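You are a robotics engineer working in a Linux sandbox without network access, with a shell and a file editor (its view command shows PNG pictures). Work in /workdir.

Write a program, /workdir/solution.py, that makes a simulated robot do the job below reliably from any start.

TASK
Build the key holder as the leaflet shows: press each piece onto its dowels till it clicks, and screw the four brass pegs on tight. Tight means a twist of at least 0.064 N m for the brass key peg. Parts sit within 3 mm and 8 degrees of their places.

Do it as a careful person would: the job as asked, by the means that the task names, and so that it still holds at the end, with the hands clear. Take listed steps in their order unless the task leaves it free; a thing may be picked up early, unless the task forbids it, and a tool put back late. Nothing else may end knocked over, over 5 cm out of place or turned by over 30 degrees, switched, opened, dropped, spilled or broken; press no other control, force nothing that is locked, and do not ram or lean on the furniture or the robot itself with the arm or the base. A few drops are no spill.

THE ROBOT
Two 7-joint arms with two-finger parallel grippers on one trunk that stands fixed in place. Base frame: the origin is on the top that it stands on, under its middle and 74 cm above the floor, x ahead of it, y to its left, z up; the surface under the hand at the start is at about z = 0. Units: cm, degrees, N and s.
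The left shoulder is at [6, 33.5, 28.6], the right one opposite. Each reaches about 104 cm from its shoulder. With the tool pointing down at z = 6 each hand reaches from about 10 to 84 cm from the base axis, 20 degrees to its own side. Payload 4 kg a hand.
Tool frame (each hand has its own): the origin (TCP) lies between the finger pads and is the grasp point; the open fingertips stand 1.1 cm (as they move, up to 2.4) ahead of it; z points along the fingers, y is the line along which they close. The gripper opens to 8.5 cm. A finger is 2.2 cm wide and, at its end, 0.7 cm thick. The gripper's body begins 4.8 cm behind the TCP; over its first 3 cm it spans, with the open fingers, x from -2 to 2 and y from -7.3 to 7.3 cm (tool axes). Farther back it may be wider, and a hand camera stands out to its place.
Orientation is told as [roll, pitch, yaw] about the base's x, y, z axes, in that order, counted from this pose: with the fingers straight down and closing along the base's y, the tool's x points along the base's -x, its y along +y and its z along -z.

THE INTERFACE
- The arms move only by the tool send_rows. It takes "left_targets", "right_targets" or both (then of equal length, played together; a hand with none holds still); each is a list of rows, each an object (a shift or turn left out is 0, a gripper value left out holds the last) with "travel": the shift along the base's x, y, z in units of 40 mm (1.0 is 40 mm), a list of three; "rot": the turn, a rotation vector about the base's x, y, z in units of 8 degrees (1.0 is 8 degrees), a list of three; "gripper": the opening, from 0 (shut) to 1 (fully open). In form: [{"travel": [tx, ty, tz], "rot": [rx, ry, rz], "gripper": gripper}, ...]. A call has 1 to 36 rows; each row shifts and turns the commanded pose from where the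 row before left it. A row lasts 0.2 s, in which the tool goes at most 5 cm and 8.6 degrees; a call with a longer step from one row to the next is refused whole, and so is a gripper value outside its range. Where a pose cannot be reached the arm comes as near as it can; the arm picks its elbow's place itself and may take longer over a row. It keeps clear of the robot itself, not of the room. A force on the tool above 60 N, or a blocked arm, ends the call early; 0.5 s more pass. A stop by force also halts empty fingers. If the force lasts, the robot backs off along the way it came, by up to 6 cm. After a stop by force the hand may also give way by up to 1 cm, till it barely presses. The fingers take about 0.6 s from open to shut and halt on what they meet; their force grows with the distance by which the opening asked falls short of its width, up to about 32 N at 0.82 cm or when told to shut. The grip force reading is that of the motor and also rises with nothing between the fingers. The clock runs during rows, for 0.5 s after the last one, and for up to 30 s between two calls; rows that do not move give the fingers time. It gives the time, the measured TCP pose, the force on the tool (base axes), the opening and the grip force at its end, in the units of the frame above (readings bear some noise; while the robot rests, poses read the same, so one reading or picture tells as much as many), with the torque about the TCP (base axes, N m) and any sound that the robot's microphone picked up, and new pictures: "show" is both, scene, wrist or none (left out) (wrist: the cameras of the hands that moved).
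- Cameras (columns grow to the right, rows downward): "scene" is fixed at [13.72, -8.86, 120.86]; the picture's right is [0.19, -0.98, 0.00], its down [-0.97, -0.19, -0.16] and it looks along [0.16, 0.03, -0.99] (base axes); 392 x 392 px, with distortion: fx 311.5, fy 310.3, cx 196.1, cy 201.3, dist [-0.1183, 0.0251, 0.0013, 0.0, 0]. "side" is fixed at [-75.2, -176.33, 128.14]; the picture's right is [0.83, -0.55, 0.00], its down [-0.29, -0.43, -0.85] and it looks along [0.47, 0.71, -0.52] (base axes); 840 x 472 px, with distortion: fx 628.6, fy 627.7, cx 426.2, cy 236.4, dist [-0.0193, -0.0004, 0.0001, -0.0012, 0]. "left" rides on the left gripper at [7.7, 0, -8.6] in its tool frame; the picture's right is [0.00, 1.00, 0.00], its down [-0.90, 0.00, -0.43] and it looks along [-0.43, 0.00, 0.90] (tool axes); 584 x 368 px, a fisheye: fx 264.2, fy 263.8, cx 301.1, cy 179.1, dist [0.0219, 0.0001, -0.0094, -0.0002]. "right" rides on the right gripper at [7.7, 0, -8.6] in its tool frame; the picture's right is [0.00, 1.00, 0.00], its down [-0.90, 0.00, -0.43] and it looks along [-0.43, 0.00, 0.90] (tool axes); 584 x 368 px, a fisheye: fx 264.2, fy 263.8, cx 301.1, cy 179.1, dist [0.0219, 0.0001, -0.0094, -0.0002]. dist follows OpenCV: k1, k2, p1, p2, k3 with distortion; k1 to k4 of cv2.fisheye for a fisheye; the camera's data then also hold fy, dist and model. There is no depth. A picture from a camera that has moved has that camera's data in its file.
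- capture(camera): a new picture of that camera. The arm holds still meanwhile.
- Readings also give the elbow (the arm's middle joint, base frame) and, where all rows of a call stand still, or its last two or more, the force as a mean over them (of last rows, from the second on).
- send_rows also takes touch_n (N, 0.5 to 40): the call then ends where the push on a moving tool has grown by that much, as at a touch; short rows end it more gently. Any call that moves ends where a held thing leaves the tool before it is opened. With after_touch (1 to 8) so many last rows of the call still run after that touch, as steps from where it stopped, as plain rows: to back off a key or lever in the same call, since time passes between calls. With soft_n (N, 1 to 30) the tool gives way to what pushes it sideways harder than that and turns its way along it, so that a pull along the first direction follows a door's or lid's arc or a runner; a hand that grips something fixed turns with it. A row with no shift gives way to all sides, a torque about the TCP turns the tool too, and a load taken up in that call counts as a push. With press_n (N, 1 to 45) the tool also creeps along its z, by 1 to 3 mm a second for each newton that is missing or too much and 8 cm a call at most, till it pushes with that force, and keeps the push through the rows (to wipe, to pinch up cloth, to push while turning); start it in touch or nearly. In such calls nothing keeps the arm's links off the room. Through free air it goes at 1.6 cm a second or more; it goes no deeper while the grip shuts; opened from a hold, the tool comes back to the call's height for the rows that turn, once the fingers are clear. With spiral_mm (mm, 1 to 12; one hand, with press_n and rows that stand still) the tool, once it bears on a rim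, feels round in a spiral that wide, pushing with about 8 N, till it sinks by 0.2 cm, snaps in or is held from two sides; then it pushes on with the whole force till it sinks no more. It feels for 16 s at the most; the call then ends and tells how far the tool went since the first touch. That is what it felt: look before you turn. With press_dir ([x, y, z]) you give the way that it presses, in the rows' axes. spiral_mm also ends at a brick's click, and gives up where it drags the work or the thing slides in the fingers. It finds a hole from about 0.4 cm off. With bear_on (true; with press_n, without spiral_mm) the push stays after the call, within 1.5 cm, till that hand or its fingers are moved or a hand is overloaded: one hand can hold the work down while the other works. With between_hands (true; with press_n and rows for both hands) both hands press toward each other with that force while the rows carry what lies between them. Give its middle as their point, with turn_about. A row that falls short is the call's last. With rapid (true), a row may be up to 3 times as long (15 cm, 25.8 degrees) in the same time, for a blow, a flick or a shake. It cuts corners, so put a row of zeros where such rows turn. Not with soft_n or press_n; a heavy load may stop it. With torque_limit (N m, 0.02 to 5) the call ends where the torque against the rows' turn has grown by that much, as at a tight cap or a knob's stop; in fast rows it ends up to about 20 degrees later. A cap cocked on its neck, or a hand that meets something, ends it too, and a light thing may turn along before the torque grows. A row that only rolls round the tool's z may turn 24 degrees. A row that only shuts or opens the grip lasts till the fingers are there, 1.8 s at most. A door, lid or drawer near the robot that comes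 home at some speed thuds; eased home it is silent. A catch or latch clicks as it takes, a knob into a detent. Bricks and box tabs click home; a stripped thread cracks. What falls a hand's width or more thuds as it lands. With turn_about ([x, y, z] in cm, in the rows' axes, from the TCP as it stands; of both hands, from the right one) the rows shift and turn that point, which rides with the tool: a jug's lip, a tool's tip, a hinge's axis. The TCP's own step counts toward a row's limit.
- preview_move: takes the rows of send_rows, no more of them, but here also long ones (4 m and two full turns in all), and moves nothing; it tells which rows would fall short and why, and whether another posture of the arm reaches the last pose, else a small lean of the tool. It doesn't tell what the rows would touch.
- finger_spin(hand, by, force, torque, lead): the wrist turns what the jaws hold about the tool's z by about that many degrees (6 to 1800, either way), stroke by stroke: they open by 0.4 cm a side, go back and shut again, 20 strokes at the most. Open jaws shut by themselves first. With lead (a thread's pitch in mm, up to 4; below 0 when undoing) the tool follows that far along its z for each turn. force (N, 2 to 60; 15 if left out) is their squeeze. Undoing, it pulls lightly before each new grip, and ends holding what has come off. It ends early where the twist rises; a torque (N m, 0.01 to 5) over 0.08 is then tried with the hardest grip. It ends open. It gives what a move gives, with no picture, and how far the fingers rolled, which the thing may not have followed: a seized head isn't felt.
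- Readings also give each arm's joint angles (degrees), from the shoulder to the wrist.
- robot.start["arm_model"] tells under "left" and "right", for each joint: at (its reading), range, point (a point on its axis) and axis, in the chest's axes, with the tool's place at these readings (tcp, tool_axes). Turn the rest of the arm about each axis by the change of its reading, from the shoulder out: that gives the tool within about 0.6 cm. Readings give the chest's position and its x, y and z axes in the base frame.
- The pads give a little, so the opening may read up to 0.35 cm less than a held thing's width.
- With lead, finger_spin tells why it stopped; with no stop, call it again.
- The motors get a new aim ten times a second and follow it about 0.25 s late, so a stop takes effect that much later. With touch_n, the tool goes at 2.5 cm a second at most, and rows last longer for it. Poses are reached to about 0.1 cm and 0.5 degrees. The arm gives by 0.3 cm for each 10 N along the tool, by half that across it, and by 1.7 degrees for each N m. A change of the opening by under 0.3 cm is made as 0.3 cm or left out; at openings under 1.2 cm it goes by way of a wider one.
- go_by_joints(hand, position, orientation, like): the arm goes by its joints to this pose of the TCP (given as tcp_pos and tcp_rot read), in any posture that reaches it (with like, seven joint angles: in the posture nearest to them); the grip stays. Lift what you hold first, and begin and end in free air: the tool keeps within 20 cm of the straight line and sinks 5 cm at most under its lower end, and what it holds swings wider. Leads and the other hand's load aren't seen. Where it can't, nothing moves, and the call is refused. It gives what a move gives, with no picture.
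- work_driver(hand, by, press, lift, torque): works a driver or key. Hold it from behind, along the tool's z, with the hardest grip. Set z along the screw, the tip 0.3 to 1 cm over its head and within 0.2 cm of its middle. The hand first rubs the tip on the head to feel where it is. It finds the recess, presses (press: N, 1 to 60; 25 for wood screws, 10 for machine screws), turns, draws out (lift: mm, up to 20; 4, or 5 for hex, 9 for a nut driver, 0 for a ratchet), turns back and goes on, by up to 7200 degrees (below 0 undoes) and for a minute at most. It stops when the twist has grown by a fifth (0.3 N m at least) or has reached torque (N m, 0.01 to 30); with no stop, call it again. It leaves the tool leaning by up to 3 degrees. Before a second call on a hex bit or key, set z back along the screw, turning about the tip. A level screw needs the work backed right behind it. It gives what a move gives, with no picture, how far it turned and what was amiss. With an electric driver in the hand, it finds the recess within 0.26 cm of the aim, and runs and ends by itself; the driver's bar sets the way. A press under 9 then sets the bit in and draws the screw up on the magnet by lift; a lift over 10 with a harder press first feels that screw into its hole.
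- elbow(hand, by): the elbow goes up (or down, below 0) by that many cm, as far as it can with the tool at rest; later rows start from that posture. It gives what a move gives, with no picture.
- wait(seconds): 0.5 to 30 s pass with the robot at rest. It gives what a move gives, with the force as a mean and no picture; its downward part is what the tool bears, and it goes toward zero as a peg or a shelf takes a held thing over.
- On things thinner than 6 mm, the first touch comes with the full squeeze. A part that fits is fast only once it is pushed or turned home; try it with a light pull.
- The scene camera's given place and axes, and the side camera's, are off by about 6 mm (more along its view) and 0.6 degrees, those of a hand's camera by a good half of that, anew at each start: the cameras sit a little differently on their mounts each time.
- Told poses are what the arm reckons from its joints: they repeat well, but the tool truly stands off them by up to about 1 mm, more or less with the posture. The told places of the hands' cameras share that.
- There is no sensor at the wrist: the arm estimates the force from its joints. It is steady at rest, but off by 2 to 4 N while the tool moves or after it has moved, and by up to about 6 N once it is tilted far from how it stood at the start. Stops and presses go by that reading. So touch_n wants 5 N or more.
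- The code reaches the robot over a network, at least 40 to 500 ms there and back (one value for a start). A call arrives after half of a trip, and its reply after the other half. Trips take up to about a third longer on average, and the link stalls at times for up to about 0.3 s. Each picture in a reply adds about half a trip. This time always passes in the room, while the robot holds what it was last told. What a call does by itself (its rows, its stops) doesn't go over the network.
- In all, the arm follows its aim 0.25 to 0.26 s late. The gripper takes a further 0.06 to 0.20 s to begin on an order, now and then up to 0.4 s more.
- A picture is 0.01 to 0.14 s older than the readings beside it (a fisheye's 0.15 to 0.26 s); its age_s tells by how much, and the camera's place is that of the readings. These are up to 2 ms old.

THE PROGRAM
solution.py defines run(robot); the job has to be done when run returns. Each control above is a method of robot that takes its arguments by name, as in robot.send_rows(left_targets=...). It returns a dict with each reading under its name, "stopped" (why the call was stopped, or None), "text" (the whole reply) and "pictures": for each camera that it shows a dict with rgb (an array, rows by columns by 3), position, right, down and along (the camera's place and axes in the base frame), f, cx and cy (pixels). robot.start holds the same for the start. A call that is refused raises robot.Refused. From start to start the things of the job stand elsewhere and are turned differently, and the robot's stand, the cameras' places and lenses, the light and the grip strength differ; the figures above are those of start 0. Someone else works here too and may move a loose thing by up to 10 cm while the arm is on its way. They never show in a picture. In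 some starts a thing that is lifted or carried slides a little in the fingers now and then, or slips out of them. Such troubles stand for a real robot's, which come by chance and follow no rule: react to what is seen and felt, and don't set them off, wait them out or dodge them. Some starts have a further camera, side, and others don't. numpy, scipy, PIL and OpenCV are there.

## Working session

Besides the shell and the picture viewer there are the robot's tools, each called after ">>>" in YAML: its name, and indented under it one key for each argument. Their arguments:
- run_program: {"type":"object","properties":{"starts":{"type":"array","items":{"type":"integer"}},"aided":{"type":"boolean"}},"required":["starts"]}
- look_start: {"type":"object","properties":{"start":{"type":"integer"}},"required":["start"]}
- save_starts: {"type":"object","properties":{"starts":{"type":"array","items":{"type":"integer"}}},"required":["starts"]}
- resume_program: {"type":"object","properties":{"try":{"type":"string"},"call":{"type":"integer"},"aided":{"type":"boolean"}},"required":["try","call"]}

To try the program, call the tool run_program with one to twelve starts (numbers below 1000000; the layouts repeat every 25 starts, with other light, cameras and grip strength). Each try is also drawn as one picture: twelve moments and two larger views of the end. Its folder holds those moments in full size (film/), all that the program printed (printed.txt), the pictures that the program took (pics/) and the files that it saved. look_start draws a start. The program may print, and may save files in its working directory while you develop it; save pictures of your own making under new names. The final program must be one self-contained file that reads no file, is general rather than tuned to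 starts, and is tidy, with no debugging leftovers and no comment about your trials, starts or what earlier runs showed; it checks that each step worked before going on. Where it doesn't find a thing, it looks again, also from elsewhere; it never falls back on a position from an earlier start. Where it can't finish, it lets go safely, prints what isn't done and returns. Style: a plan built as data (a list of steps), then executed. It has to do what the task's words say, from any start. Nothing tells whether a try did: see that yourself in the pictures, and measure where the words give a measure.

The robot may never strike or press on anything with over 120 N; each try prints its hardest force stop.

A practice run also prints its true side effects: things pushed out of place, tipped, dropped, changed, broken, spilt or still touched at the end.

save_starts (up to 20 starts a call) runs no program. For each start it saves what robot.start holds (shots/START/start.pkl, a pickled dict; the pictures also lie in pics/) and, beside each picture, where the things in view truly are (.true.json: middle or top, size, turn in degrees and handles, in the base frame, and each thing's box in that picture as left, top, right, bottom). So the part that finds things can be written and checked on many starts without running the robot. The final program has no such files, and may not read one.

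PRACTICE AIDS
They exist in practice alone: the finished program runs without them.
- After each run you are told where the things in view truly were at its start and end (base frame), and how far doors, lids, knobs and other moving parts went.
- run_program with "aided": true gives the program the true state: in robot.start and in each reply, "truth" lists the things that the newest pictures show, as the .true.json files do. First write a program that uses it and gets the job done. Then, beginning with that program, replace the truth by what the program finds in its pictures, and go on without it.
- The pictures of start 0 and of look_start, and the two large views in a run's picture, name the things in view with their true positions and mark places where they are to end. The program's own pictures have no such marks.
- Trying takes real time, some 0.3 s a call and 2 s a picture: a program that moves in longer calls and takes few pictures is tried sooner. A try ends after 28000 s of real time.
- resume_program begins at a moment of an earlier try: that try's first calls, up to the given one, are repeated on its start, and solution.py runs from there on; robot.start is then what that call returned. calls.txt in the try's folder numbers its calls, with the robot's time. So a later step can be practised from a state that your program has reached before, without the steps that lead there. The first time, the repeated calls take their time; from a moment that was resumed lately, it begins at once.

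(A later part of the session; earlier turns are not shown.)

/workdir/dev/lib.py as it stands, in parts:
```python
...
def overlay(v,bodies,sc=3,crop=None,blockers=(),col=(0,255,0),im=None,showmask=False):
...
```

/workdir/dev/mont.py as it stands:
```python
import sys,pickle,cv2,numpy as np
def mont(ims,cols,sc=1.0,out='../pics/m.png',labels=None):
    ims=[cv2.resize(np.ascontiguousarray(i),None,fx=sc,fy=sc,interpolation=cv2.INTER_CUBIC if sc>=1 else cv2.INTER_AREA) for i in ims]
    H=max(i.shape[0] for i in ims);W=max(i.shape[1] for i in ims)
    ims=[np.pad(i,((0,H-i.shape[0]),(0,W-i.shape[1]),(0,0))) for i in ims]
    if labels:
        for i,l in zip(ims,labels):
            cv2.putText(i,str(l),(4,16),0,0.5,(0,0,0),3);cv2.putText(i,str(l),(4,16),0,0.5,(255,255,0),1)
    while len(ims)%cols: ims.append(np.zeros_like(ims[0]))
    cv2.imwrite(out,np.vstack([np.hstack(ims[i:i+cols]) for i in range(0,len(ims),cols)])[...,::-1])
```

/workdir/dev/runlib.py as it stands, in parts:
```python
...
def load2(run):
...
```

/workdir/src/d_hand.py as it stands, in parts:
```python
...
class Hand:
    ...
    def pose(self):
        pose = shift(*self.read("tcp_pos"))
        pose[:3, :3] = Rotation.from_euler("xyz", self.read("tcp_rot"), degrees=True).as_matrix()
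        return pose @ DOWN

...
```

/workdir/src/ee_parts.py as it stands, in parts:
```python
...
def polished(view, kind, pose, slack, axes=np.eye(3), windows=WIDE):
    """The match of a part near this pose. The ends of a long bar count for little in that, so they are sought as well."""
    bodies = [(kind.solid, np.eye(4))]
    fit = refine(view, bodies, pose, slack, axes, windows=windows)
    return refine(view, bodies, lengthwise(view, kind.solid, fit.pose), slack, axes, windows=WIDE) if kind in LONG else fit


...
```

```bash
cd /workdir; cat src/g_plan.py src/h_take.py
```

```text
# ---------------------------------------------------------------------------------------------
# Choosing a grip, and where to take a part with it
# ---------------------------------------------------------------------------------------------

SLACK = 0.6                         # by how much the fingers open to let go among neighbours
LEANS = (0, 12, -12, 22, -22, 32, -32, 42, 52)


@dataclass(eq=False)
class Move:
    """One hand takes a part as it rests, and brings it to the target."""
    hand: Hand
    grip: np.ndarray                # the tool's pose in the part's frame
    width: float
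    opening: float
    cost: float
    aim: str = None                 # "fit", "set down", "hand over" or "put away"
    target: np.ndarray = None
    swing: int = 0                  # how far the hand can turn clockwise at the target


def pinch(part, centre, yaw, lean, low):
    """The tool's pose and opening for a grip round this point, with the fingertips at the height low.

    A lean above zero tips the hand away from its camera.
    """
    frame = shift(*centre) @ turn(z=yaw)
    outline = apply(inverse(frame) @ part.pose, part.kind.solid.edges[:, :3])
    across = outline[(np.abs(outline[:, 0]) < 1.15) & (outline[:, 2] > low - centre[2]), 1]
    width = np.ptp(across)
    sine, cosine, rise = abs(math.sin(math.radians(lean))), math.cos(math.radians(lean)), max(0.3, centre[2] - low)
    wide = min(rise * cosine / max(sine, 1e-6), (2.2 - rise * sine) / cosine)
    side = -1 if lean < 0 else 1
    corner = shift(side * (wide - rise * sine / cosine) / 2, (across.min() + across.max()) / 2, low - centre[2])
    return frame @ corner @ DOWN @ turn(y=lean) @ shift(1.1 * side, 0, -fingertip(width)), width


def holds(part, spare):
    """The middle, the yaw and the drawback of each way to hold a part; spare ones don't serve to fit it."""
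    kind, pose, size = part.kind, part.pose, part.kind.solid.size
    flat = abs(pose[2, 2]) > 0.5
    if kind is PEG and not flat:
        return [(apply(pose, (0, 0, 0.85)), heading(pose[:3, 2]), 0)]
    ways = [(apply(pose, (x, y, 0)), heading(pose[:3, 0]) + angle, 0.3 * abs(x)) for x, y, angle in kind.holds if flat]
    if spare and not (flat and kind.round):
        for along, across in permutations(np.argsort(np.abs(pose[2, :3]))[:2]):
            reach = min(3.1, size[along] / 2 - 1.1)
            ways += [(pose[:3, 3] + offset * pose[:3, along], heading(pose[:3, along]), 1.2 * flat + 0.2 * abs(offset))
                     for offset in ((0, -reach, reach) if reach > 1.5 else (0,)) if size[across] < 7]
    return ways


def grips(part, leans, lows=None, spare=True):
    """Ways to grip a part: the tool's pose in its frame, the width and the drawback."""
    rest = part.settled if part.askew else part
    if lows is None:
        lows = max(0.25, rest.pose[2, 3] - 0.9) + np.array((0, 0.3, 0.6) if part.askew else (0,))
    for (centre, yaw, drawback), flip, lean, low in product(holds(rest, spare), (0, 180), leans, lows):
        pose, width = pinch(rest, centre, yaw + flip, lean, low)
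        bite = rest.corners[:, 2].max() - low
        unseen = max(0, apply(inverse(pose), rest.corners)[:, 0].max() - CAMERA[0] - 1.5)
        yield inverse(rest.pose) @ pose, width, drawback + unseen + 3 * max(0, 1.2 - bite) + 0.3 * abs(bite - 1.5)


def last_resorts(part):
    """Grips for a part in a tight place: along or across any of its axes, also off its middle or by its top alone."""
    middle, axes, top = part.pose[:3, 3], part.pose[:3, :3].T, part.corners[:, 2].max()
    lows = np.arange(top - 0.7, max(0.25, part.corners[:, 2].min() + 0.2, top - 2.3), -0.5)
    yaws = {round(heading(axis) / 3) * 3 % 90 for axis in axes if abs(axis[2]) < 0.8}
    for yaw, quarter in product(range(0, 90, 15) if part.kind.round and abs(axes[2, 2]) > 0.8 else yaws, range(0, 360, 90)):
        frame = shift(*middle[:2]) @ turn(z=yaw + quarter)
        x, y, z = apply(inverse(frame) @ part.pose, part.kind.solid.edges[:, :3]).T
        for offset, low in product(np.linspace(-1, 1, 5) * np.clip(np.ptp(x) / 2 - 0.4, 0.7, 4.0), lows):
            between = y[(np.abs(x - offset) < 1.15) & (z > low)]
            for lean in (0, 20, -20) if len(between) and 1 < np.ptp(between) < 7 else ():
                pose, width = pinch(part, apply(frame, (offset, 0, middle[2])), yaw + quarter, lean, low)
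                yield inverse(part.pose) @ pose, width, abs(offset) + 2 * max(0, 1.5 - top + low)


def tipped(part, grip):
    """The part as it rests after a quarter turn about the line of the fingers."""
    pose = part.settled.pose
    return Part(part.kind, turn(*90 * (pose @ grip)[:3, 1]) @ pose).settled


def tipping_grips(part):
    """Grips that tip a part toward upright, with the fingers clear of the table before and after."""
    for grip, width, drawback in grips(part, (-20, -26, -32)):
        after = tipped(part, grip).pose
        if after[2, 2] > part.settled.pose[2, 2] + 0.7 and after[2, 3] < 2.5:
            lowest = apply(after @ grip, (-1.1, 0, fingertip(width)))[2], apply(after @ grip, (1.1, 0, fingertip(width)))[2]
            yield inverse(after) @ shift(z=max(0, 0.3 - min(lowest))) @ after @ grip, width, drawback


def taking_over(kind, grip):
    """The other hand's grip on a long part, toward its other end and a quarter turn farther round, and its width."""
    along, across, toward = np.round(grip[:3, :3].T)
    outward, inward = -along * np.sign(along @ grip[:3, 3]), across * (-1 if across[2] > 0 else 1)
    depth, width = np.abs([inward, toward]) @ kind.solid.size
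    other = shift(*2.3 * outward + (min(2.0, depth - 0.3) - depth / 2 - fingertip(width)) * inward)
    other[:3, :3] = np.c_[outward, np.cross(inward, outward), inward]
    return other, width


class Planner:
    """Finds the next move for a part on the way to its place."""

    def __init__(self, bench, part, step):
        self.bench, self.part, self.step = bench, part, step
        self.hulls = {hand: bench.obstacles(hand, part, parked=True) + bench.pins for hand in bench.hands}
        self.known = {}

    def cost(self, hand, pose, opening, room, extra=()):
        """How awkward and how tight it is to come down to a pose; infinite without this much room."""
        key = (hand, opening, room, len(extra), np.round(pose, 2).tobytes())
            cost = self.bench.strain(hand, pose)
            if cost < math.inf:
                cost = max(cost, self.bench.strain(hand, shift(z=CRUISE) @ pose) - 1)
                points = apply(pose, hand_shape(opening))
                gap = clearance(points, self.hulls[hand])
                free = gap >= room and points[:, 2].min() > 0.15 and clearance(points, extra) > 0.1
                free = free and all(clearance(points + (0, 0, z), self.hulls[hand]) >= room for z in (3, CRUISE))
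                cost += 3 * sum(other is hand and alike(pose, shunned) for other, shunned in self.bench.shunned)
                cost = cost + max(0, 2 - gap / (2 * room)) if free else math.inf
            self.known[key] = cost

    def picks(self, part, ways, margins=(2.2, 1.1), room=0.3):
        """The ways to take a part with these grips, the best first. A hand that is there already is preferred."""
        moves, itself = [], [Hull(part.corners)]
        for (grip, width, drawback), hand in product(ways, self.bench.hands):
            pose = part.pose @ grip
            cost, margin = min((self.cost(hand, pose, width + margin, room, itself) + 2.2 - margin, margin) for margin in margins)
            if cost < math.inf:
                moves.append(Move(hand, grip, width, width + margin, cost + drawback - 2 * (part is self.part and alike(pose, hand.pose))))
        return sorted(moves, key=lambda move: move.cost)

    def fittings(self, part):
        """Moves that take a standing part straight to its place.

        The hand needs room to swing there: to screw a peg on, or to try the window the other way round.
        """
        kind, pitch = part.kind, part.kind.period or 15
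        lows = [1.9] if kind is PEG else np.arange(max(0.35, kind.height - 2.25), kind.height - 0.6, 0.3)
        seats = [self.bench.board @ self.step.seat @ turn(z=-angle) for angle in range(0, 360, pitch)]
        if any(Part(kind, seats[0]).overlaps(other) for other in self.bench.loose(kind) if other is not self.part):
            return []
        moves = []
        for move in self.picks(part, grips(part, [0], lows, spare=False)):
            costs = [self.cost(move.hand, seat @ move.grip, move.width + SLACK + 0.4 * (kind is PEG), 0.12) for seat in seats]
            for swing, drawback in {WINDOW: [(90, 0)], PEG: [(120, 0), (60, 2), (30, 4)]}.get(kind, [(0, 0)]):
                worst = np.max([np.roll(costs, -count) for count in range(swing // pitch + 1)], axis=0)
                if worst.min() < math.inf:
                    moves.append(replace(move, aim="fit", cost=move.cost + worst.min() + drawback, target=seats[worst.argmin()], swing=swing))
        return sorted(moves, key=lambda move: move.cost)

    @cached_property
    def spots(self):
        """Free places on the table from which the part can be fitted, each with its drawback."""
        bench, seat = self.bench, self.bench.board @ self.step.seat
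        cells = apply(bench.board, raised(grid(*(np.arange(low + 10, high - 9, 3.0) for low, high in zip(*bench.table))), 0.6))
        fitters = [hand for hand in bench.hands if 25.5 < hand.polar(seat)[1] < 71]
        spots = []
        for cell in cells:
            stretch = min(abs(math.dist(cell[:2], hand.shoulder[:2]) - 44) for hand in fitters or bench.hands)
            gap = clearance(cell[None], self.hulls[bench.hands[0]], 9.0)
            if stretch < 20 and gap > 3.5:
                cramped = 0.15 * max(0, stretch - 8) + 0.4 * (9 - gap) + 0.25 * max(0, 16 - cell[0])
                spots.append((0.03 * math.dist(cell, self.part.pose[:3, 3]) + cramped, cell[:2]))
        spread = []
        for cost, spot in sorted(spots, key=lambda entry: entry[0]):
            if all(math.dist(spot, other) > 7 for _, other in spread):
                spread.append((cost, spot))
        return spread[:24]

    def settings(self, move, rest):
        """Ways to set the gripped part down so that it rests like this one, the best first."""
        level = shift(*-rest.pose[:2, 3]) @ rest.pose
        options = [(drawback, shift(*spot) @ turn(z=yaw) @ level) for drawback, spot in self.spots for yaw in range(0, 360, 30)]
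        rated = [(drawback + self.bench.strain(move.hand, target @ move.grip), drawback, target) for drawback, target in options]
        for strain, drawback, target in sorted(rated, key=lambda entry: entry[0]):
            if strain < math.inf and clearance(apply(target, rest.kind.solid.edges[:, :3]), self.hulls[move.hand], 3.0) > 2.2:
                cost = self.cost(move.hand, target @ move.grip, move.width + 1.6, 0.5)
                if cost < math.inf:
                    yield replace(move, aim="set down", cost=move.cost + drawback + cost, target=target)

    def showings(self, giver, grip):
        """The poses in which a long part can be held out to the other hand, the best first."""
        kind, taker = self.part.kind, self.bench.other(giver)
        other, width = taking_over(kind, grip)
        slant = levelled(np.eye(4), -unit(grip[:3, 2] + other[:3, 2]))
        poses = [shift(x, y, 10.5) @ turn(z=yaw) @ slant for x, y, yaw in grid(range(20, 51, 6), range(-20, 21, 10), range(0, 360, 20))]
        rated = [(self.bench.strain(giver, pose @ grip) + self.bench.strain(taker, pose @ other), pose) for pose in poses]
        for strain, pose in sorted(rated, key=lambda entry: entry[0]):
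            if strain < math.inf and clearance(apply(pose, kind.solid.edges[:, :3]), self.hulls[giver]) >= 2:
                stances = [(hand, pose @ hold @ shift(z=z)) for hand, hold in ((giver, grip), (taker, other)) for z in (0, -5)]
                if all(self.bench.strain(hand, stance) < math.inf and
                       clearance(apply(stance, hand_shape(width + 3)), self.hulls[hand]) >= 2 for hand, stance in stances):
                    yield pose

    def raisings(self, part):
        """Moves that bring a part a quarter turn nearer to upright; long ones go from hand to hand for that."""
        if part.kind.solid.size.max() > 8 and part.settled.pose[2, 3] < 3:
            for move in self.picks(part, grips(part, [0])):
                if move.grip[:3, 3] @ move.grip[:3, 0] > 3 and all(
                        next(self.showings(move.hand, turn(y=angle) @ move.grip), None) is not None for angle in (0, 180)):
                    yield replace(move, aim="hand over")
        else:
            for move in self.picks(part, tipping_grips(part)):
                settings = islice(self.settings(move, tipped(part, move.grip)), 12)
                yield from islice((each for each in settings if next(self.advances(Part(part.kind, each.target)), None)), 2)

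    def advances(self, part):
        return self.raisings(part) if not part.upright else iter(() if part.askew else self.fittings(part))

    def moves(self):
        """The possible next moves, the best first: on toward the place, or else to where that is easier."""
        part = self.part
        direct = list(islice(self.advances(part), 4))
        bearable = 5.5 if part.upright else 13
        yield from (move for move in direct if move.cost < bearable)
        awkward = [(move.cost, move) for move in direct if move.cost >= bearable]
        rest = part.settled if part.askew else part
        shifts = [shifting for move in self.picks(part, grips(part, LEANS))[:5] for shifting in islice(self.settings(move, rest), 8)]
        for shifting in sorted(shifts, key=lambda move: move.cost):
            following = next(self.advances(Part(part.kind, shifting.target)), None)
            if following and following.cost + 2 < min((move.cost for move in direct), default=math.inf):
                if following.cost < bearable:
                    yield shifting
                else:
                    awkward.append((following.cost + 2 + shifting.cost / 4, shifting))
        yield from (move for _, move in sorted(awkward, key=lambda entry: entry[0]))
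        yield from (replace(move, aim="put away") for move in self.picks(part, last_resorts(part), (1.2, 0.6), 0.05))


# ---------------------------------------------------------------------------------------------
# Taking a part, setting it down and handing it over
# ---------------------------------------------------------------------------------------------

def mesh_angle(view, pose):
    """By how much the sieve's wires are turned from the pose's axes."""
    points = grid(*[np.linspace(-1.3, 1.3, 45)] * 2)
    lightness = sample(view.tints[..., 0], view.project(apply(pose, raised(points, SIEVE.height / 2)))[None])[0]
    window = np.maximum(0, 1 - (points ** 2).sum(axis=1) / 1.3 ** 2)
    ripple = window * (lightness - np.average(lightness, weights=window))
    waves = circle(2 * math.pi / MESH_PITCH, corners=360)[:180]
    power = np.abs(np.exp(1j * waves @ points.T) @ ripple) ** 2
    return wrap((power[:90] + power[90:]).argmax(), 90)


def upside_down(view, part):
    """Whether the picture shows holes in the face taken for the part's top, or none in its underside."""
    kind, facing = part.kind, unit(apply(inverse(part.pose), view.eye))[2]

    def lightness(points, percent):
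        pixels = view.project(apply(part.pose, raised(points, math.copysign(kind.height / 2, facing))))
        return np.percentile(sample(view.tints[..., 0], pixels), percent) if view.shows(pixels).all() else math.nan

    holes, percent = (kind.holes + [(y, x) for x, y in kind.holes], 0) if kind is WINDOW else (kind.holes, 15)
    darker = np.array([lightness(circle(0.12, *hole, 8), 50) - lightness(circle(0.55, *hole, 16), percent) for hole in holes])
    return abs(facing) > 0.4 and np.isfinite(darker).any() and (darker < -0.2).any() == (facing > 0)


def examine(bench, view, part):
    """What a close picture shows of a part: at its place as it should rest, or else any way up, or else round about."""
    kind, mask = part.kind, bench.bare_top(view)
    seen = fit_part(view, kind, part.place, 1.5, mask)
    if part.fallen or seen.score < SURE + 0.15:
        odd = fit_fallen(view, kind, part.place, 2.5, mask, bench.ground())
        seen = surest([seen, replace(odd, score=odd.score - (0.08 if part.fallen else 0.18)), *detect(view, kind, mask)])
    seen.fallen |= part.fallen
    if seen.fallen and kind is not PEG:
        if seen.pose[:3, 2] @ part.pose[:3, 2] < 0:
            seen.pose = seen.pose @ turn(y=180)
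        if upside_down(view, seen):
            seen.pose = seen.pose @ turn(y=180)
    if seen.fallen and seen.upright and not seen.askew:
        seen = fit_part(view, kind, seen.place, 0.6, mask)
    if kind is SIEVE and not seen.fallen:
        seen.pose = spun(seen.pose, mesh_angle(view, seen.pose))
    return seen


def sight(bench, hand, part):
    """Takes a close look at a loose part, and gives it as it is now, or None if it has gone."""
    view = bench.look(hand)
    bench.lose(part)
    bench.blank(view, part.kind)
    seen = examine(bench, view, part)
    if seen.score < SURE - 0.05 or distance(seen.pose, part.pose) > 3:
        print(f"The {part.kind.name} is not where it was.")
        bench.doubted.append(part)
    if seen.score < SURE - 0.05:
        return None
    bench.parts.append(seen)
    return seen


def approach(bench, step):
    """Brings a hand over a part for this step; gives the part, and a move that close looks bear out."""
    seen, agreed = None, 0
    for _ in range(8):
        if missing(step.kind, bench.parts):
            search(bench, step.kind)
        parts = sorted(bench.loose(step.kind), key=lambda part: (
            part is not bench.parts[-1], not part.upright, distance(part.pose, bench.board @ step.seat)))
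        for part, move in ((part, move) for part in parts for move in islice(Planner(bench, part, step).moves(), 8)):
            lookout = move.hand.over(part.pose @ move.grip)
            if part is seen and alike(lookout, move.hand.pose):
                return part, move
            with suppress(NoWay):
                bench.go(move.hand, lookout, move.opening)
                break
            bench.shunned.append((move.hand, lookout))
        else:
            bench.lose(parts[0])
            bench.doubted.append(parts[0])
            raise Setback(f"no hand can get at the {step.kind.name}")
        if part is seen and agreed >= 2:
            return part, move
        earlier, seen = seen, sight(bench, move.hand, part)
        agreed = agreed + 1 if part is earlier and seen and cdist(seen.corners, part.corners).min(axis=1).max() < 0.4 else 0
    raise Setback(f"the {step.kind.name} is not to be made out")


def close_on(hand, part, grip, width):
    """Shuts the fingers, which centre the part between them and square it."""
    pose = part.pose
    hand.grip(0)
    if hand.width < 0.5 or abs(hand.width - width + 0.05) > (1.0 if part.fallen else 0.35):
        hand.release(max(1.0, width + 1 - hand.width))
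        part.fallen = True
        raise Setback(f"the fingers did not get the {part.kind.name} as meant")
    hand.holding = part
    hand.held = nudged(inverse(grip), difference(inverse(hand.pose) @ pose, inverse(grip)) * (1, 0, 1, 0, 1, 0))


def take(part, move):
    hand, pose = move.hand, part.pose @ move.grip
    hand.move(hand.over(pose), opening=move.opening, rest=3)
    if hand.move(pose, 1.0, touch_n=8)["stopped"]:
        raise Setback(f"the fingers met something by the {part.kind.name}")
    hand.settle(pose, 0.08, 0.6)
    close_on(hand, part, move.grip, move.width)


def set_down(bench, hand, target):
    part, pose = hand.holding, target @ inverse(hand.held)
    bench.go(hand, hand.over(pose))
    early = hand.move(shift(z=0.9) @ pose, 1.0, touch_n=8)["stopped"]
    if early and not part.fallen:
        part.fallen = True
        raise Setback(f"something is in the way of the {part.kind.name}")
    if early or not hand.move(shift(z=-0.8) @ pose, 0.15, touch_n=5)["stopped"]:
        part.fallen = True
    hand.release(1.6)
    part.pose = target
    hand.rise()


def put_away(bench, hand, step):
    """Sets the held part down on the side that is farthest from the hand: on a free spot, or else straight below."""
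    part, grip = hand.holding, inverse(hand.held)
    rest = Part(part.kind, DOWN @ hand.held).settled
    rest.pose[2, 3] += max(0, 0.25 - apply(rest.pose @ grip, hand_shape(hand.width))[:, 2].min())
    for move in sorted(islice(Planner(bench, part, step).settings(Move(hand, grip, hand.width, 0, 0), rest), 16), key=lambda move: move.cost):
        with suppress(NoWay):
            bench.shunned.append((hand, move.target @ grip))
            return set_down(bench, hand, move.target)
    part.fallen = True
    hand.move(shift(z=-apply(hand.pose, hand.shape(hand.width))[:, 2].min()) @ hand.pose, 0.4, touch_n=6)
    hand.release(SLACK)
    hand.rise()


def hand_over(bench, part, step, giver):
    """The other hand takes a long part a quarter turn farther round, and sets it down."""
    taker = bench.other(giver)
    for _ in range(2):
        grip, width = taking_over(part.kind, inverse(giver.held))
        for pose in islice(Planner(bench, part, step).showings(giver, inverse(giver.held)), 6):
            with suppress(NoWay):
                bench.go(giver, pose @ inverse(giver.held))
                bench.travel(taker, part.pose @ grip @ shift(z=-5), width + 3)
                break
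        else:
            raise Setback("the hands cannot meet")
        view = bench.look(taker)
        fit = refit(view, part, giver.pose[:3, :3])
        if fit.support > 0.4:
            part.pose = fit.pose
        if not upside_down(view, part):
            break
        giver.held = giver.held @ turn(y=180)
    else:
        raise Setback(f"the {part.kind.name} shows holes on both sides")
    pose = part.pose @ grip
    taker.move(pose @ shift(z=-4))
    if taker.move(pose, 1.0, touch_n=8)["stopped"]:
        taker.move(pose @ shift(z=-5))
        raise Setback(f"the fingers met the {part.kind.name} too early")
    taker.settle(pose, 0.08, 0.6)
    close_on(taker, part, grip, width)
    giver.release(2.0)
    giver.move(giver.pose @ shift(z=-5), 1.5)
    part.pose = taker.pose @ taker.held
    put_away(bench, taker, step)
```

```bash
cd /workdir; cat dev/t76.py dev/t75.py dev/runlib.py dev/x_log.py dev/build.sh dev/n.sh; cat dev/e9.py
```

```text
# line_up replays against the truth
from runlib import *
import glob
def one(run):
    b,L,view=load2(run); out=[]
    for i,l in enumerate(L):
        if l[0]!='line_up' or not l[2].get('truth') or not l[2].get('state'): continue
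        v=view(i); h=v.hand; p=h.holding; k=p.kind
        if ONLY and k not in BARS: continue
        T=[t for t in l[2]['truth'] if t['name'].split()[-1]==k.name.split()[-1]]
        t=min(T,key=lambda t:math.dist(t['centre'],p.pose[:3,3]),default=None)
        if t is None: continue
        P0=p.pose=h.pose@h.held; b.look=lambda hand=None,v=v: v
        seat=b.board@min((s for s in PLAN if s.kind is k),key=lambda s:distance(b.board@s.seat,P0)).seat
        msg=''
        try: line_up(b,h,seat)
        except Setback as e: msg='SETBACK'
        del b.look
        e=h.pose[:3,:3].T@(p.pose[:3,3]-t['centre']); e0=h.pose[:3,:3].T@(P0[:3,3]-t['centre'])
        out.append((k.name,e,msg,'%s %d %s before %s after %s tilt %s %s'%(run,i,k.name,e0.round(2),e.round(2),t.get('tilt'),msg)))
    return out
ONLY=sys.argv[1]=='bars'
if __name__=='__main__':
    from multiprocessing import Pool
    cv2.setNumThreads(1)
    runs=[r.split('/')[-1] for pat in sys.argv[2:] for r in sorted(glob.glob('../runs/'+pat))]
    with Pool(2) as p: R=[x for o in p.imap(one,runs) for x in o]
    for x in R:
        if abs(x[1][0])>0.25 or abs(x[1][1])>0.25 or x[2]: print(x[3])
    for k in sorted({x[0] for x in R}):
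        e=np.array([x[1] for x in R if x[0]==k and not x[2]]); print(k,len(e),e.mean(axis=0).round(2),e.std(axis=0).round(2))
from runlib import *
b,L,view=load2('020_start20'); ims=[]
for i in (72,73,76):
    v=view(i); h=v.hand; P=h.pose@h.held
    t=[t for t in L[i][2]['truth'] if 'ledge' in t['name']][0]
    print(i,P[:3,3].round(2),t['centre'],t['tilt'],h.pose[:3,3].round(2),h.pose[:3,0].round(2))
    ims.append(overlay(v,[(LEDGE.solid,P)],sc=1.4))
ims.append(overlay(view(71),[],sc=1.4))
mont(ims,2,1.0,labels=[72,73,76,71])
from lib import *
KINDS=list({s.kind.name:s.kind for s in PLAN}.values())
def kind_of(t):
    n=t['name']
    return [k for k in KINDS if k.name.split()[-1]==n.split()[-1]][0]
def true_pose(t):
    k=kind_of(t); x,y,z=t['centre']; P=shift(x,y,0)@turn(z=t['yaw'])
    if k is PEG and z<1.3: return P@shift(z=0.95)@turn(y=-88)
    if k in (LEDGE,SHELF,ROOF) and z<0.9: return P@shift(z=0.7)@turn(x=90)
    return P@shift(z=k.height/2+(1.2 if z>k.height/2+0.6 else 0))@turn(z=13.5 if k is ROOF else 0)
class Replay:
    class Refused(Exception): pass
    def __init__(s,n): s.start=pickle.load(open(f'../shots/{n%25}/start.pkl','rb'))
    def capture(s,camera): return {'pictures':{camera:s.pic}}
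def load(run):
    L=pickle.load(open(f'../runs/{run}/log.pkl','rb')); r=Replay(int(run.split('start')[1])); b=Bench(r)
    if os.path.exists(f'../runs/{run}/bench.pkl'):
        d=pickle.load(open(f'../runs/{run}/bench.pkl','rb')); b.board=d['board']; b.table=d['table']; b.furniture={(('mast',k) if isinstance(k,int) else ('leaflet',0) if k=='leaflet' else k):Hull(c) for k,c in d['furniture'].items()}
        if b.furniture.pop('board',None): b.furniture.update({("board", index): Hull(apply(b.board, corners)) for index, corners in enumerate([BOARD.corners, *BATTENS])})
        for h,m in zip(b.hands,d['mounts']): h.mount=m; h.board=b.board
        b.walls=[Hull(c) for c in d.get('walls',[])]
    def view(i):
        l=L[i]; r.pic=l[1]; b.link.reading=l[2]; h={x.name:x for x in b.hands}.get(l[2]['camera']); v=b.look(h); v.hand=h; v.tag=l[0]; v.truth=l[2].get('truth'); return v
    return b,L,view
def all_truth(L,sel=None):
    th={}
    for l in L:
        for t in l[2].get('truth') or []: th[(t['name'],tuple(t['centre']))]=t
    return list(th.values())
def table_mask(b,v):
    for n,h in b.furniture.items(): 
        if n!='board': v.cover(h.corners)
    xy=apply(inverse(b.board),v.on_level(v.pixels,0))[...,:2]
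    m=(v.free>0)&((xy>b.table[0]+1)&(xy<b.table[1]-1)).all(axis=2)&(np.linalg.norm(v.on_level(v.pixels,0)-v.eye,axis=2)<52)
    m=m.astype(np.uint8); v.cover(b.furniture['board'].corners,0,m); return m
KIND={k.name:k for k in KINDS}
def load2(run):
    b,L,view0=load(run)
    def view(i):
        st=L[i][2]['state']
        if st:
            b.parts=[Part(KIND[n],P,1.0,PLAN[k] if k is not None else None) for n,P,k in st['parts']]
            for h,(m,hi,held) in zip(b.hands,st['hands']): h.holding=b.parts[hi] if hi is not None else None; h.held=held
        return view0(i)
    return b,L,view


import pickle, time, os
np.set_printoptions(precision=2, suppress=True, linewidth=170)
LOG = []; CALLS = []; TAG = ['']; NOTES = []; STATE = {}
_call = Link.call
def _snap():
    b = STATE.get('bench')
    if b is None or b.board is None: return None
    return dict(board=b.board.copy(), parts=[(p.kind.name, p.pose.copy(), PLAN.index(p.step) if p.step else None) for p in b.parts],
                hands=[(h.mount, b.parts.index(h.holding) if h.holding in b.parts else None, h.held) for h in b.hands])
def _logged(self, control, **a):
    r = _call(self, control, **a)
    CALLS.append((TAG[0], control, a, {k: v for k, v in r.items() if k not in ('pictures', 'truth')}))
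    if control == 'capture':
        LOG.append((TAG[0], r['pictures'][a['camera']], {**{k: v for k, v in self.reading.items() if k != 'pictures'}, 'truth': r.get('truth'), 'camera': a['camera'], 'state': _snap(), 'call': len(CALLS)}))
    if control == 'preview_move' and 'every row is in reach' not in r['text']: note('PREVIEW', r['text'][:200].replace('\n', ' '))
    for n in ('left', 'right'):
        q = r.get(n + '_joint angles')
        if q and (q[5] < 0 or q[1] < 3 or abs(q[4]) > 125 or abs(q[2]) > 125) and STATE.get('flip' + n, -99) < len(CALLS) - 40: STATE['flip' + n] = len(CALLS); note('FLIP', n, np.round(q))
    if r.get('heard'): note('HEARD', r['heard'])
    return r
Link.call = _logged
def note(*a):
    b = STATE.get('bench')
    NOTES.append('%4.0f c%d p%d ' % (b.link.reading['time'] if b else 0, len(CALLS), len(LOG)) + ' '.join(str(x) for x in a))
_print = print
def print(*a):
    note('PRINT', *a); STATE['prints'] = STATE.get('prints', 0) + 1
    if STATE['prints'] < 9 or a[0][:3] in ('Sto', 'Not') or 'built' in a[0]: _print('t%.0f' % STATE['bench'].link.reading['time'], *[str(x)[:110] for x in a])
def save():
    pickle.dump(LOG, open('log.pkl', 'wb')); pickle.dump(CALLS, open('calls.pkl', 'wb')); open('notes.txt', 'w').write('\n'.join(NOTES) + '\n')
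    b = STATE['bench']
    if b.table is not None: pickle.dump(dict(board=b.board, table=b.table, walls=[w.corners for w in b.walls], boards=[h.board for h in b.hands], mounts=[h.mount for h in b.hands], furniture={k: h.corners for k, h in b.furniture.items()}), open('bench.pkl', 'wb'))
_init = Bench.__init__
def _binit(self, robot):
    _init(self, robot); STATE['bench'] = self
Bench.__init__ = _binit
def hook(name, before=None, after=None):
    f = globals()[name]
    def g(*a, **k):
        old = TAG[0]; TAG[0] = name
        pre = before(*a, **k) if before else None
        try: r = f(*a, **k)
        finally: TAG[0] = old
        if after: after(r, pre, *a, **k)
        return r
    globals()[name] = g
def _desc(part, m):
    a = m.hand.polar(part.pose @ m.grip); s = '%s %s %s at %s r%.0f t%.0f l%.0f w%.2f' % (part.kind.name, m.aim, m.hand.name, part.pose[:3, 3], a[1], a[3], np.linalg.norm(a[4:]), m.width)
    if m.target is not None: s += ' -> %s t%.0f' % (m.target[:3, 3], m.hand.polar(m.target @ m.grip)[3])
    return s + ' c%.1f' % m.cost
hook('get_bearings', after=lambda r, p, b: note('board', b.board[:2, 3], heading(b.board[:3, 0]), b.table, [difference(h.mount, np.eye(4)) for h in b.hands]))
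hook('survey', after=lambda r, p, b: note('survey', len(b.parts), [k for k in b.furniture if k[0] not in ('mast','board')], ['%s %.2f' % (x.kind.name[:4], x.score) for x in b.parts if x.score < 0.6]))
hook('search', before=lambda b, k: note('search', k.name), after=lambda r, p0, b, k: note('  found', '%.2f' % b.parts[-1].score, b.parts[-1].pose[:3, 3], round(angle_between(b.parts[-1].pose[:3, 2], UP))))
hook('sight', before=lambda b, h, p: p.pose, after=lambda r, p0, b, h, p: note('  sight', p.kind.name, r and ('%.2f' % r.score, (r.pose - p0)[:3, 3], 'FALLEN tilt %.0f' % angle_between(r.pose[:3, 2], UP) if r.fallen else '')))
hook('take', before=lambda p, m: note('take', _desc(p, m)), after=lambda r, p0, p, m: note('  grip w%.2f F%.0f' % (m.hand.width, m.hand.read('gripper_force'))))
hook('set_down', after=lambda r, p0, b, h, t: note('  set down'))
hook('hand_over')
hook('upside_down', after=lambda r, p0, v, p: note('  holes', r))
hook('line_up', before=lambda b, h, s: (h.held, h.pose), after=lambda r, p0, b, h, s: note('  line_up held', difference(h.held, p0[0]), 'miss', np.r_[p0[1][:3, :3].T @ difference(r, p0[1])[:3], p0[1][:3, :3].T @ difference(r, p0[1])[3:]]))
hook('lower', after=lambda r, p0, b, h, s: note('  lower h%.2f' % (h.pose[2, 3] - r[2, 3]), 'F', h.read('force')))
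hook('engage', after=lambda r, p0, *a: note('  engage', r))
hook('comes_off', after=lambda r, p0, *a: note('  comes_off', r))
hook('push_home', before=lambda *a: note('  push_home'))
hook('screw_on', before=lambda *a: len(CALLS), after=lambda r, p0, b, m, s: note('  screwed', r, sum(c[3].get('fingers rolled', 0) for c in CALLS[p0:]), [c[3]['stopped'][:30] for c in CALLS[p0:] if c[1] == 'finger_spin' and c[3]['stopped']]))
hook('shows_seated', after=lambda r, p0, b, h, v, s: note('  seated', r, FITS[-1]))
FITS = []
_refine = refine
def refine(view, bodies, pose, *a, **k):
    f = _refine(view, bodies, pose, *a, **k)
    if TAG[0] in ('line_up', 'shows_seated', 'hand_over'): FITS.append('%.2f/%.2f %s' % (f.support, f.seen, difference(f.pose, pose)))
    return f
_line_up = line_up
def line_up(b, h, s):
    n = len(FITS)
    try: return _line_up(b, h, s)
    finally: note('    fits', [x[:9] for x in FITS[n:]])
_play = Hand.play
def _lplay(self, rows, **o):
    p0 = self.pose; r = _play(self, rows, **o)
    if 'press_n' in o: note('  press', o, 'went', p0[:3, :3].T @ difference(self.pose, p0)[:3], '%.2f' % difference(self.pose, p0)[5], 'F', self.read('force'), (r['stopped'] or '')[28:130].split('; the comm')[0].replace('it sank and bears again, or is held from two sides', 'SANK'))
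    return r
Hand.play = _lplay
_run = run
def run(robot):
    try:
        _run(robot)
        b = STATE['bench']; b.look(); T = LOG[-1][2].get('truth')
        if T:
            bad = []
            for s in PLAN:
                seat = b.board @ s.seat
                t = min([t for t in T if t['name'].split()[-1] == s.kind.name.split()[-1]], key=lambda t: math.dist(t['centre'], seat[:3, 3]), default=None)
                if t is None: bad.append(s.kind.name + ' unseen'); continue
                e = np.array(t['centre']) - seat[:3, 3]; yaw = wrap(t['yaw'] - heading(seat[:3, 0]) + 13.5 * (s.kind is ROOF), s.kind.period) if s.kind.period else 0
                if np.abs(e / (0.3, 0.3, 0.06)).max() > 1 or abs(yaw) > 5 or t.get('tilt', 0) > 2: bad.append('%s %s %.0f' % (s.kind.name, e, yaw))
            note('CHECK', bad or 'all good'); _print('CHECK', bad[:4] or 'all good')
    finally: save()
#!/bin/bash
# usage: build.sh files...  -> solution.py
cat "$@" > /workdir/solution.py && python -m py_compile /workdir/solution.py && wc -l /workdir/solution.py
#!/bin/bash
# n.sh RUN from to : compact notes
grep -v "fits \[\|HEARD snap\|  grip w\|  set down\|engage True" /workdir/runs/$1/notes.txt | awk -v a=$2 -v b=$3 '$1>=a && $1<=b' | sed 's/array(//g; s/  */ /g' | cut -c1-${4:-150}
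import sys; sys.path.insert(0,'/workdir/dev')
from sub import *
f='src/ee_parts.py'
sub(f,'def polished(view, kind, pose, slack):','def polished(view, kind, pose, slack, axes=np.eye(3), windows=WIDE):')
sub(f,'''    fit = refine(view, bodies, pose, slack, windows=WIDE)
    return refine(view, bodies, lengthwise(view, kind.solid, fit.pose), slack, windows=WIDE) if kind in LONG else fit''',
'''    fit = refine(view, bodies, pose, slack, axes, windows=windows)
    return refine(view, bodies, lengthwise(view, kind.solid, fit.pose), slack, axes, windows=WIDE) if kind in LONG else fit''')
sub(f,'''        fits.append(refine(view, [(part.kind.solid, np.eye(4))], shifted_in_picture(view, pose, pixels), (0.5, 0.2, 0.5, 1, 6, 2), axes,
                           windows=(4, 3, 2.5, 2, 1.5, 1, 0.8)))''','''        fits.append(polished(view, part.kind, shifted_in_picture(view, pose, pixels), (0.5, 0.2, 0.5, 1, 6, 2), axes, (4, *WIDE)))''')
sub('src/i_fit.py','''    steady = max((refine(view, [(part.kind.solid, np.eye(4))], pose, (0.2, 0.12, 0, 0, 0, 1), axes, windows=WIDE) for pose in starts),
                 key=lambda fit: fit.support)''','''    steady = max((polished(view, part.kind, pose, (0.2, 0.12, 0, 0, 0, 1), axes) for pose in starts), key=lambda fit: fit.support)''')
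```

```bash
cd /workdir; dev/build.sh src/[a-y]*.py; cat dev/lib.py | head -40; cat > dev/t77.py <<'E'
from runlib import *
ims=[];lab=[]
for run,i in (('016_start4',75),('018_start10',71),('019_start14',195),('020_start17',61),('020_start20',72),('020_start19',60)):
    b,L,view=load2(run)
    v=view(i); h=v.hand; P=h.pose@h.held; k=h.holding.kind
    f=polished(v,k,P,(0.2,0.12,0,0,0,1),h.pose[:3,:3])
    ims.append(overlay(v,[(k.solid,f.pose)],sc=1.2)); lab.append(run+' %d'%i)
mont(ims,2,1.0,labels=lab)
E
cd dev; OMP_NUM_THREADS=1 python t77.py
```

```text
2177 /workdir/solution.py
import glob,pickle,json,time,sys,os
for _f in sorted(glob.glob('/workdir/src/[a-y]*.py')):
    exec(compile(open(_f).read(),_f,'exec'))
from mont import mont
np.set_printoptions(precision=3,suppress=True,linewidth=170)
def toolpose(r,h):
    T=np.eye(4); T[:3,:3]=Rotation.from_euler('xyz',r[h+'_tcp_rot'],degrees=True).as_matrix(); T=T@DOWN; T[:3,3]=r[h+'_tcp_pos']; return T
def oldview(l,mount=np.eye(4)):
    d,r=l[1],l[2]
    h=min(('left','right'),key=lambda h:np.linalg.norm(np.array(r[h+'_tcp_pos'])-d['position']))
    v=View(d,mount); v.hand=h; v.rgb=d['rgb']; v.tool=toolpose(r,h); v.width=r[h+'_width']
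    for c in gripper_pieces(v.width): v.cover(apply(v.tool,c),2)
    return v
def overlay(v,bodies,sc=3,crop=None,blockers=(),col=(0,255,0),im=None,showmask=False):
    base=np.clip(v.image,0,255).astype(np.uint8) if im is None else None
    if im is None:
        if showmask:
            base=base.copy(); e=cv2.morphologyEx(v.free,cv2.MORPH_GRADIENT,np.ones((2,2)))>0; base[e]=(255,0,255)
        im=cv2.resize(base,None,fx=sc,fy=sc,interpolation=cv2.INTER_CUBIC)
    if bodies:
        P=visible_edges(v,bodies,blockers)[0]; uv=v.project(P)
        for (x,y),ok in zip(uv,v.shows(uv)):
            cv2.circle(im,(int(((x+.5)*sc-.5)*16),int(((y+.5)*sc-.5)*16)),14,col if ok else (255,0,0),-1,cv2.LINE_AA,4)
    if crop is not None:
        c=v.project(np.array(crop[0],float)); r=crop[1]
        im=cv2.getRectSubPix(im,(int(2*r*sc),int(2*r*sc)),(float(c[0]*sc),float(c[1]*sc)))
    return im
```

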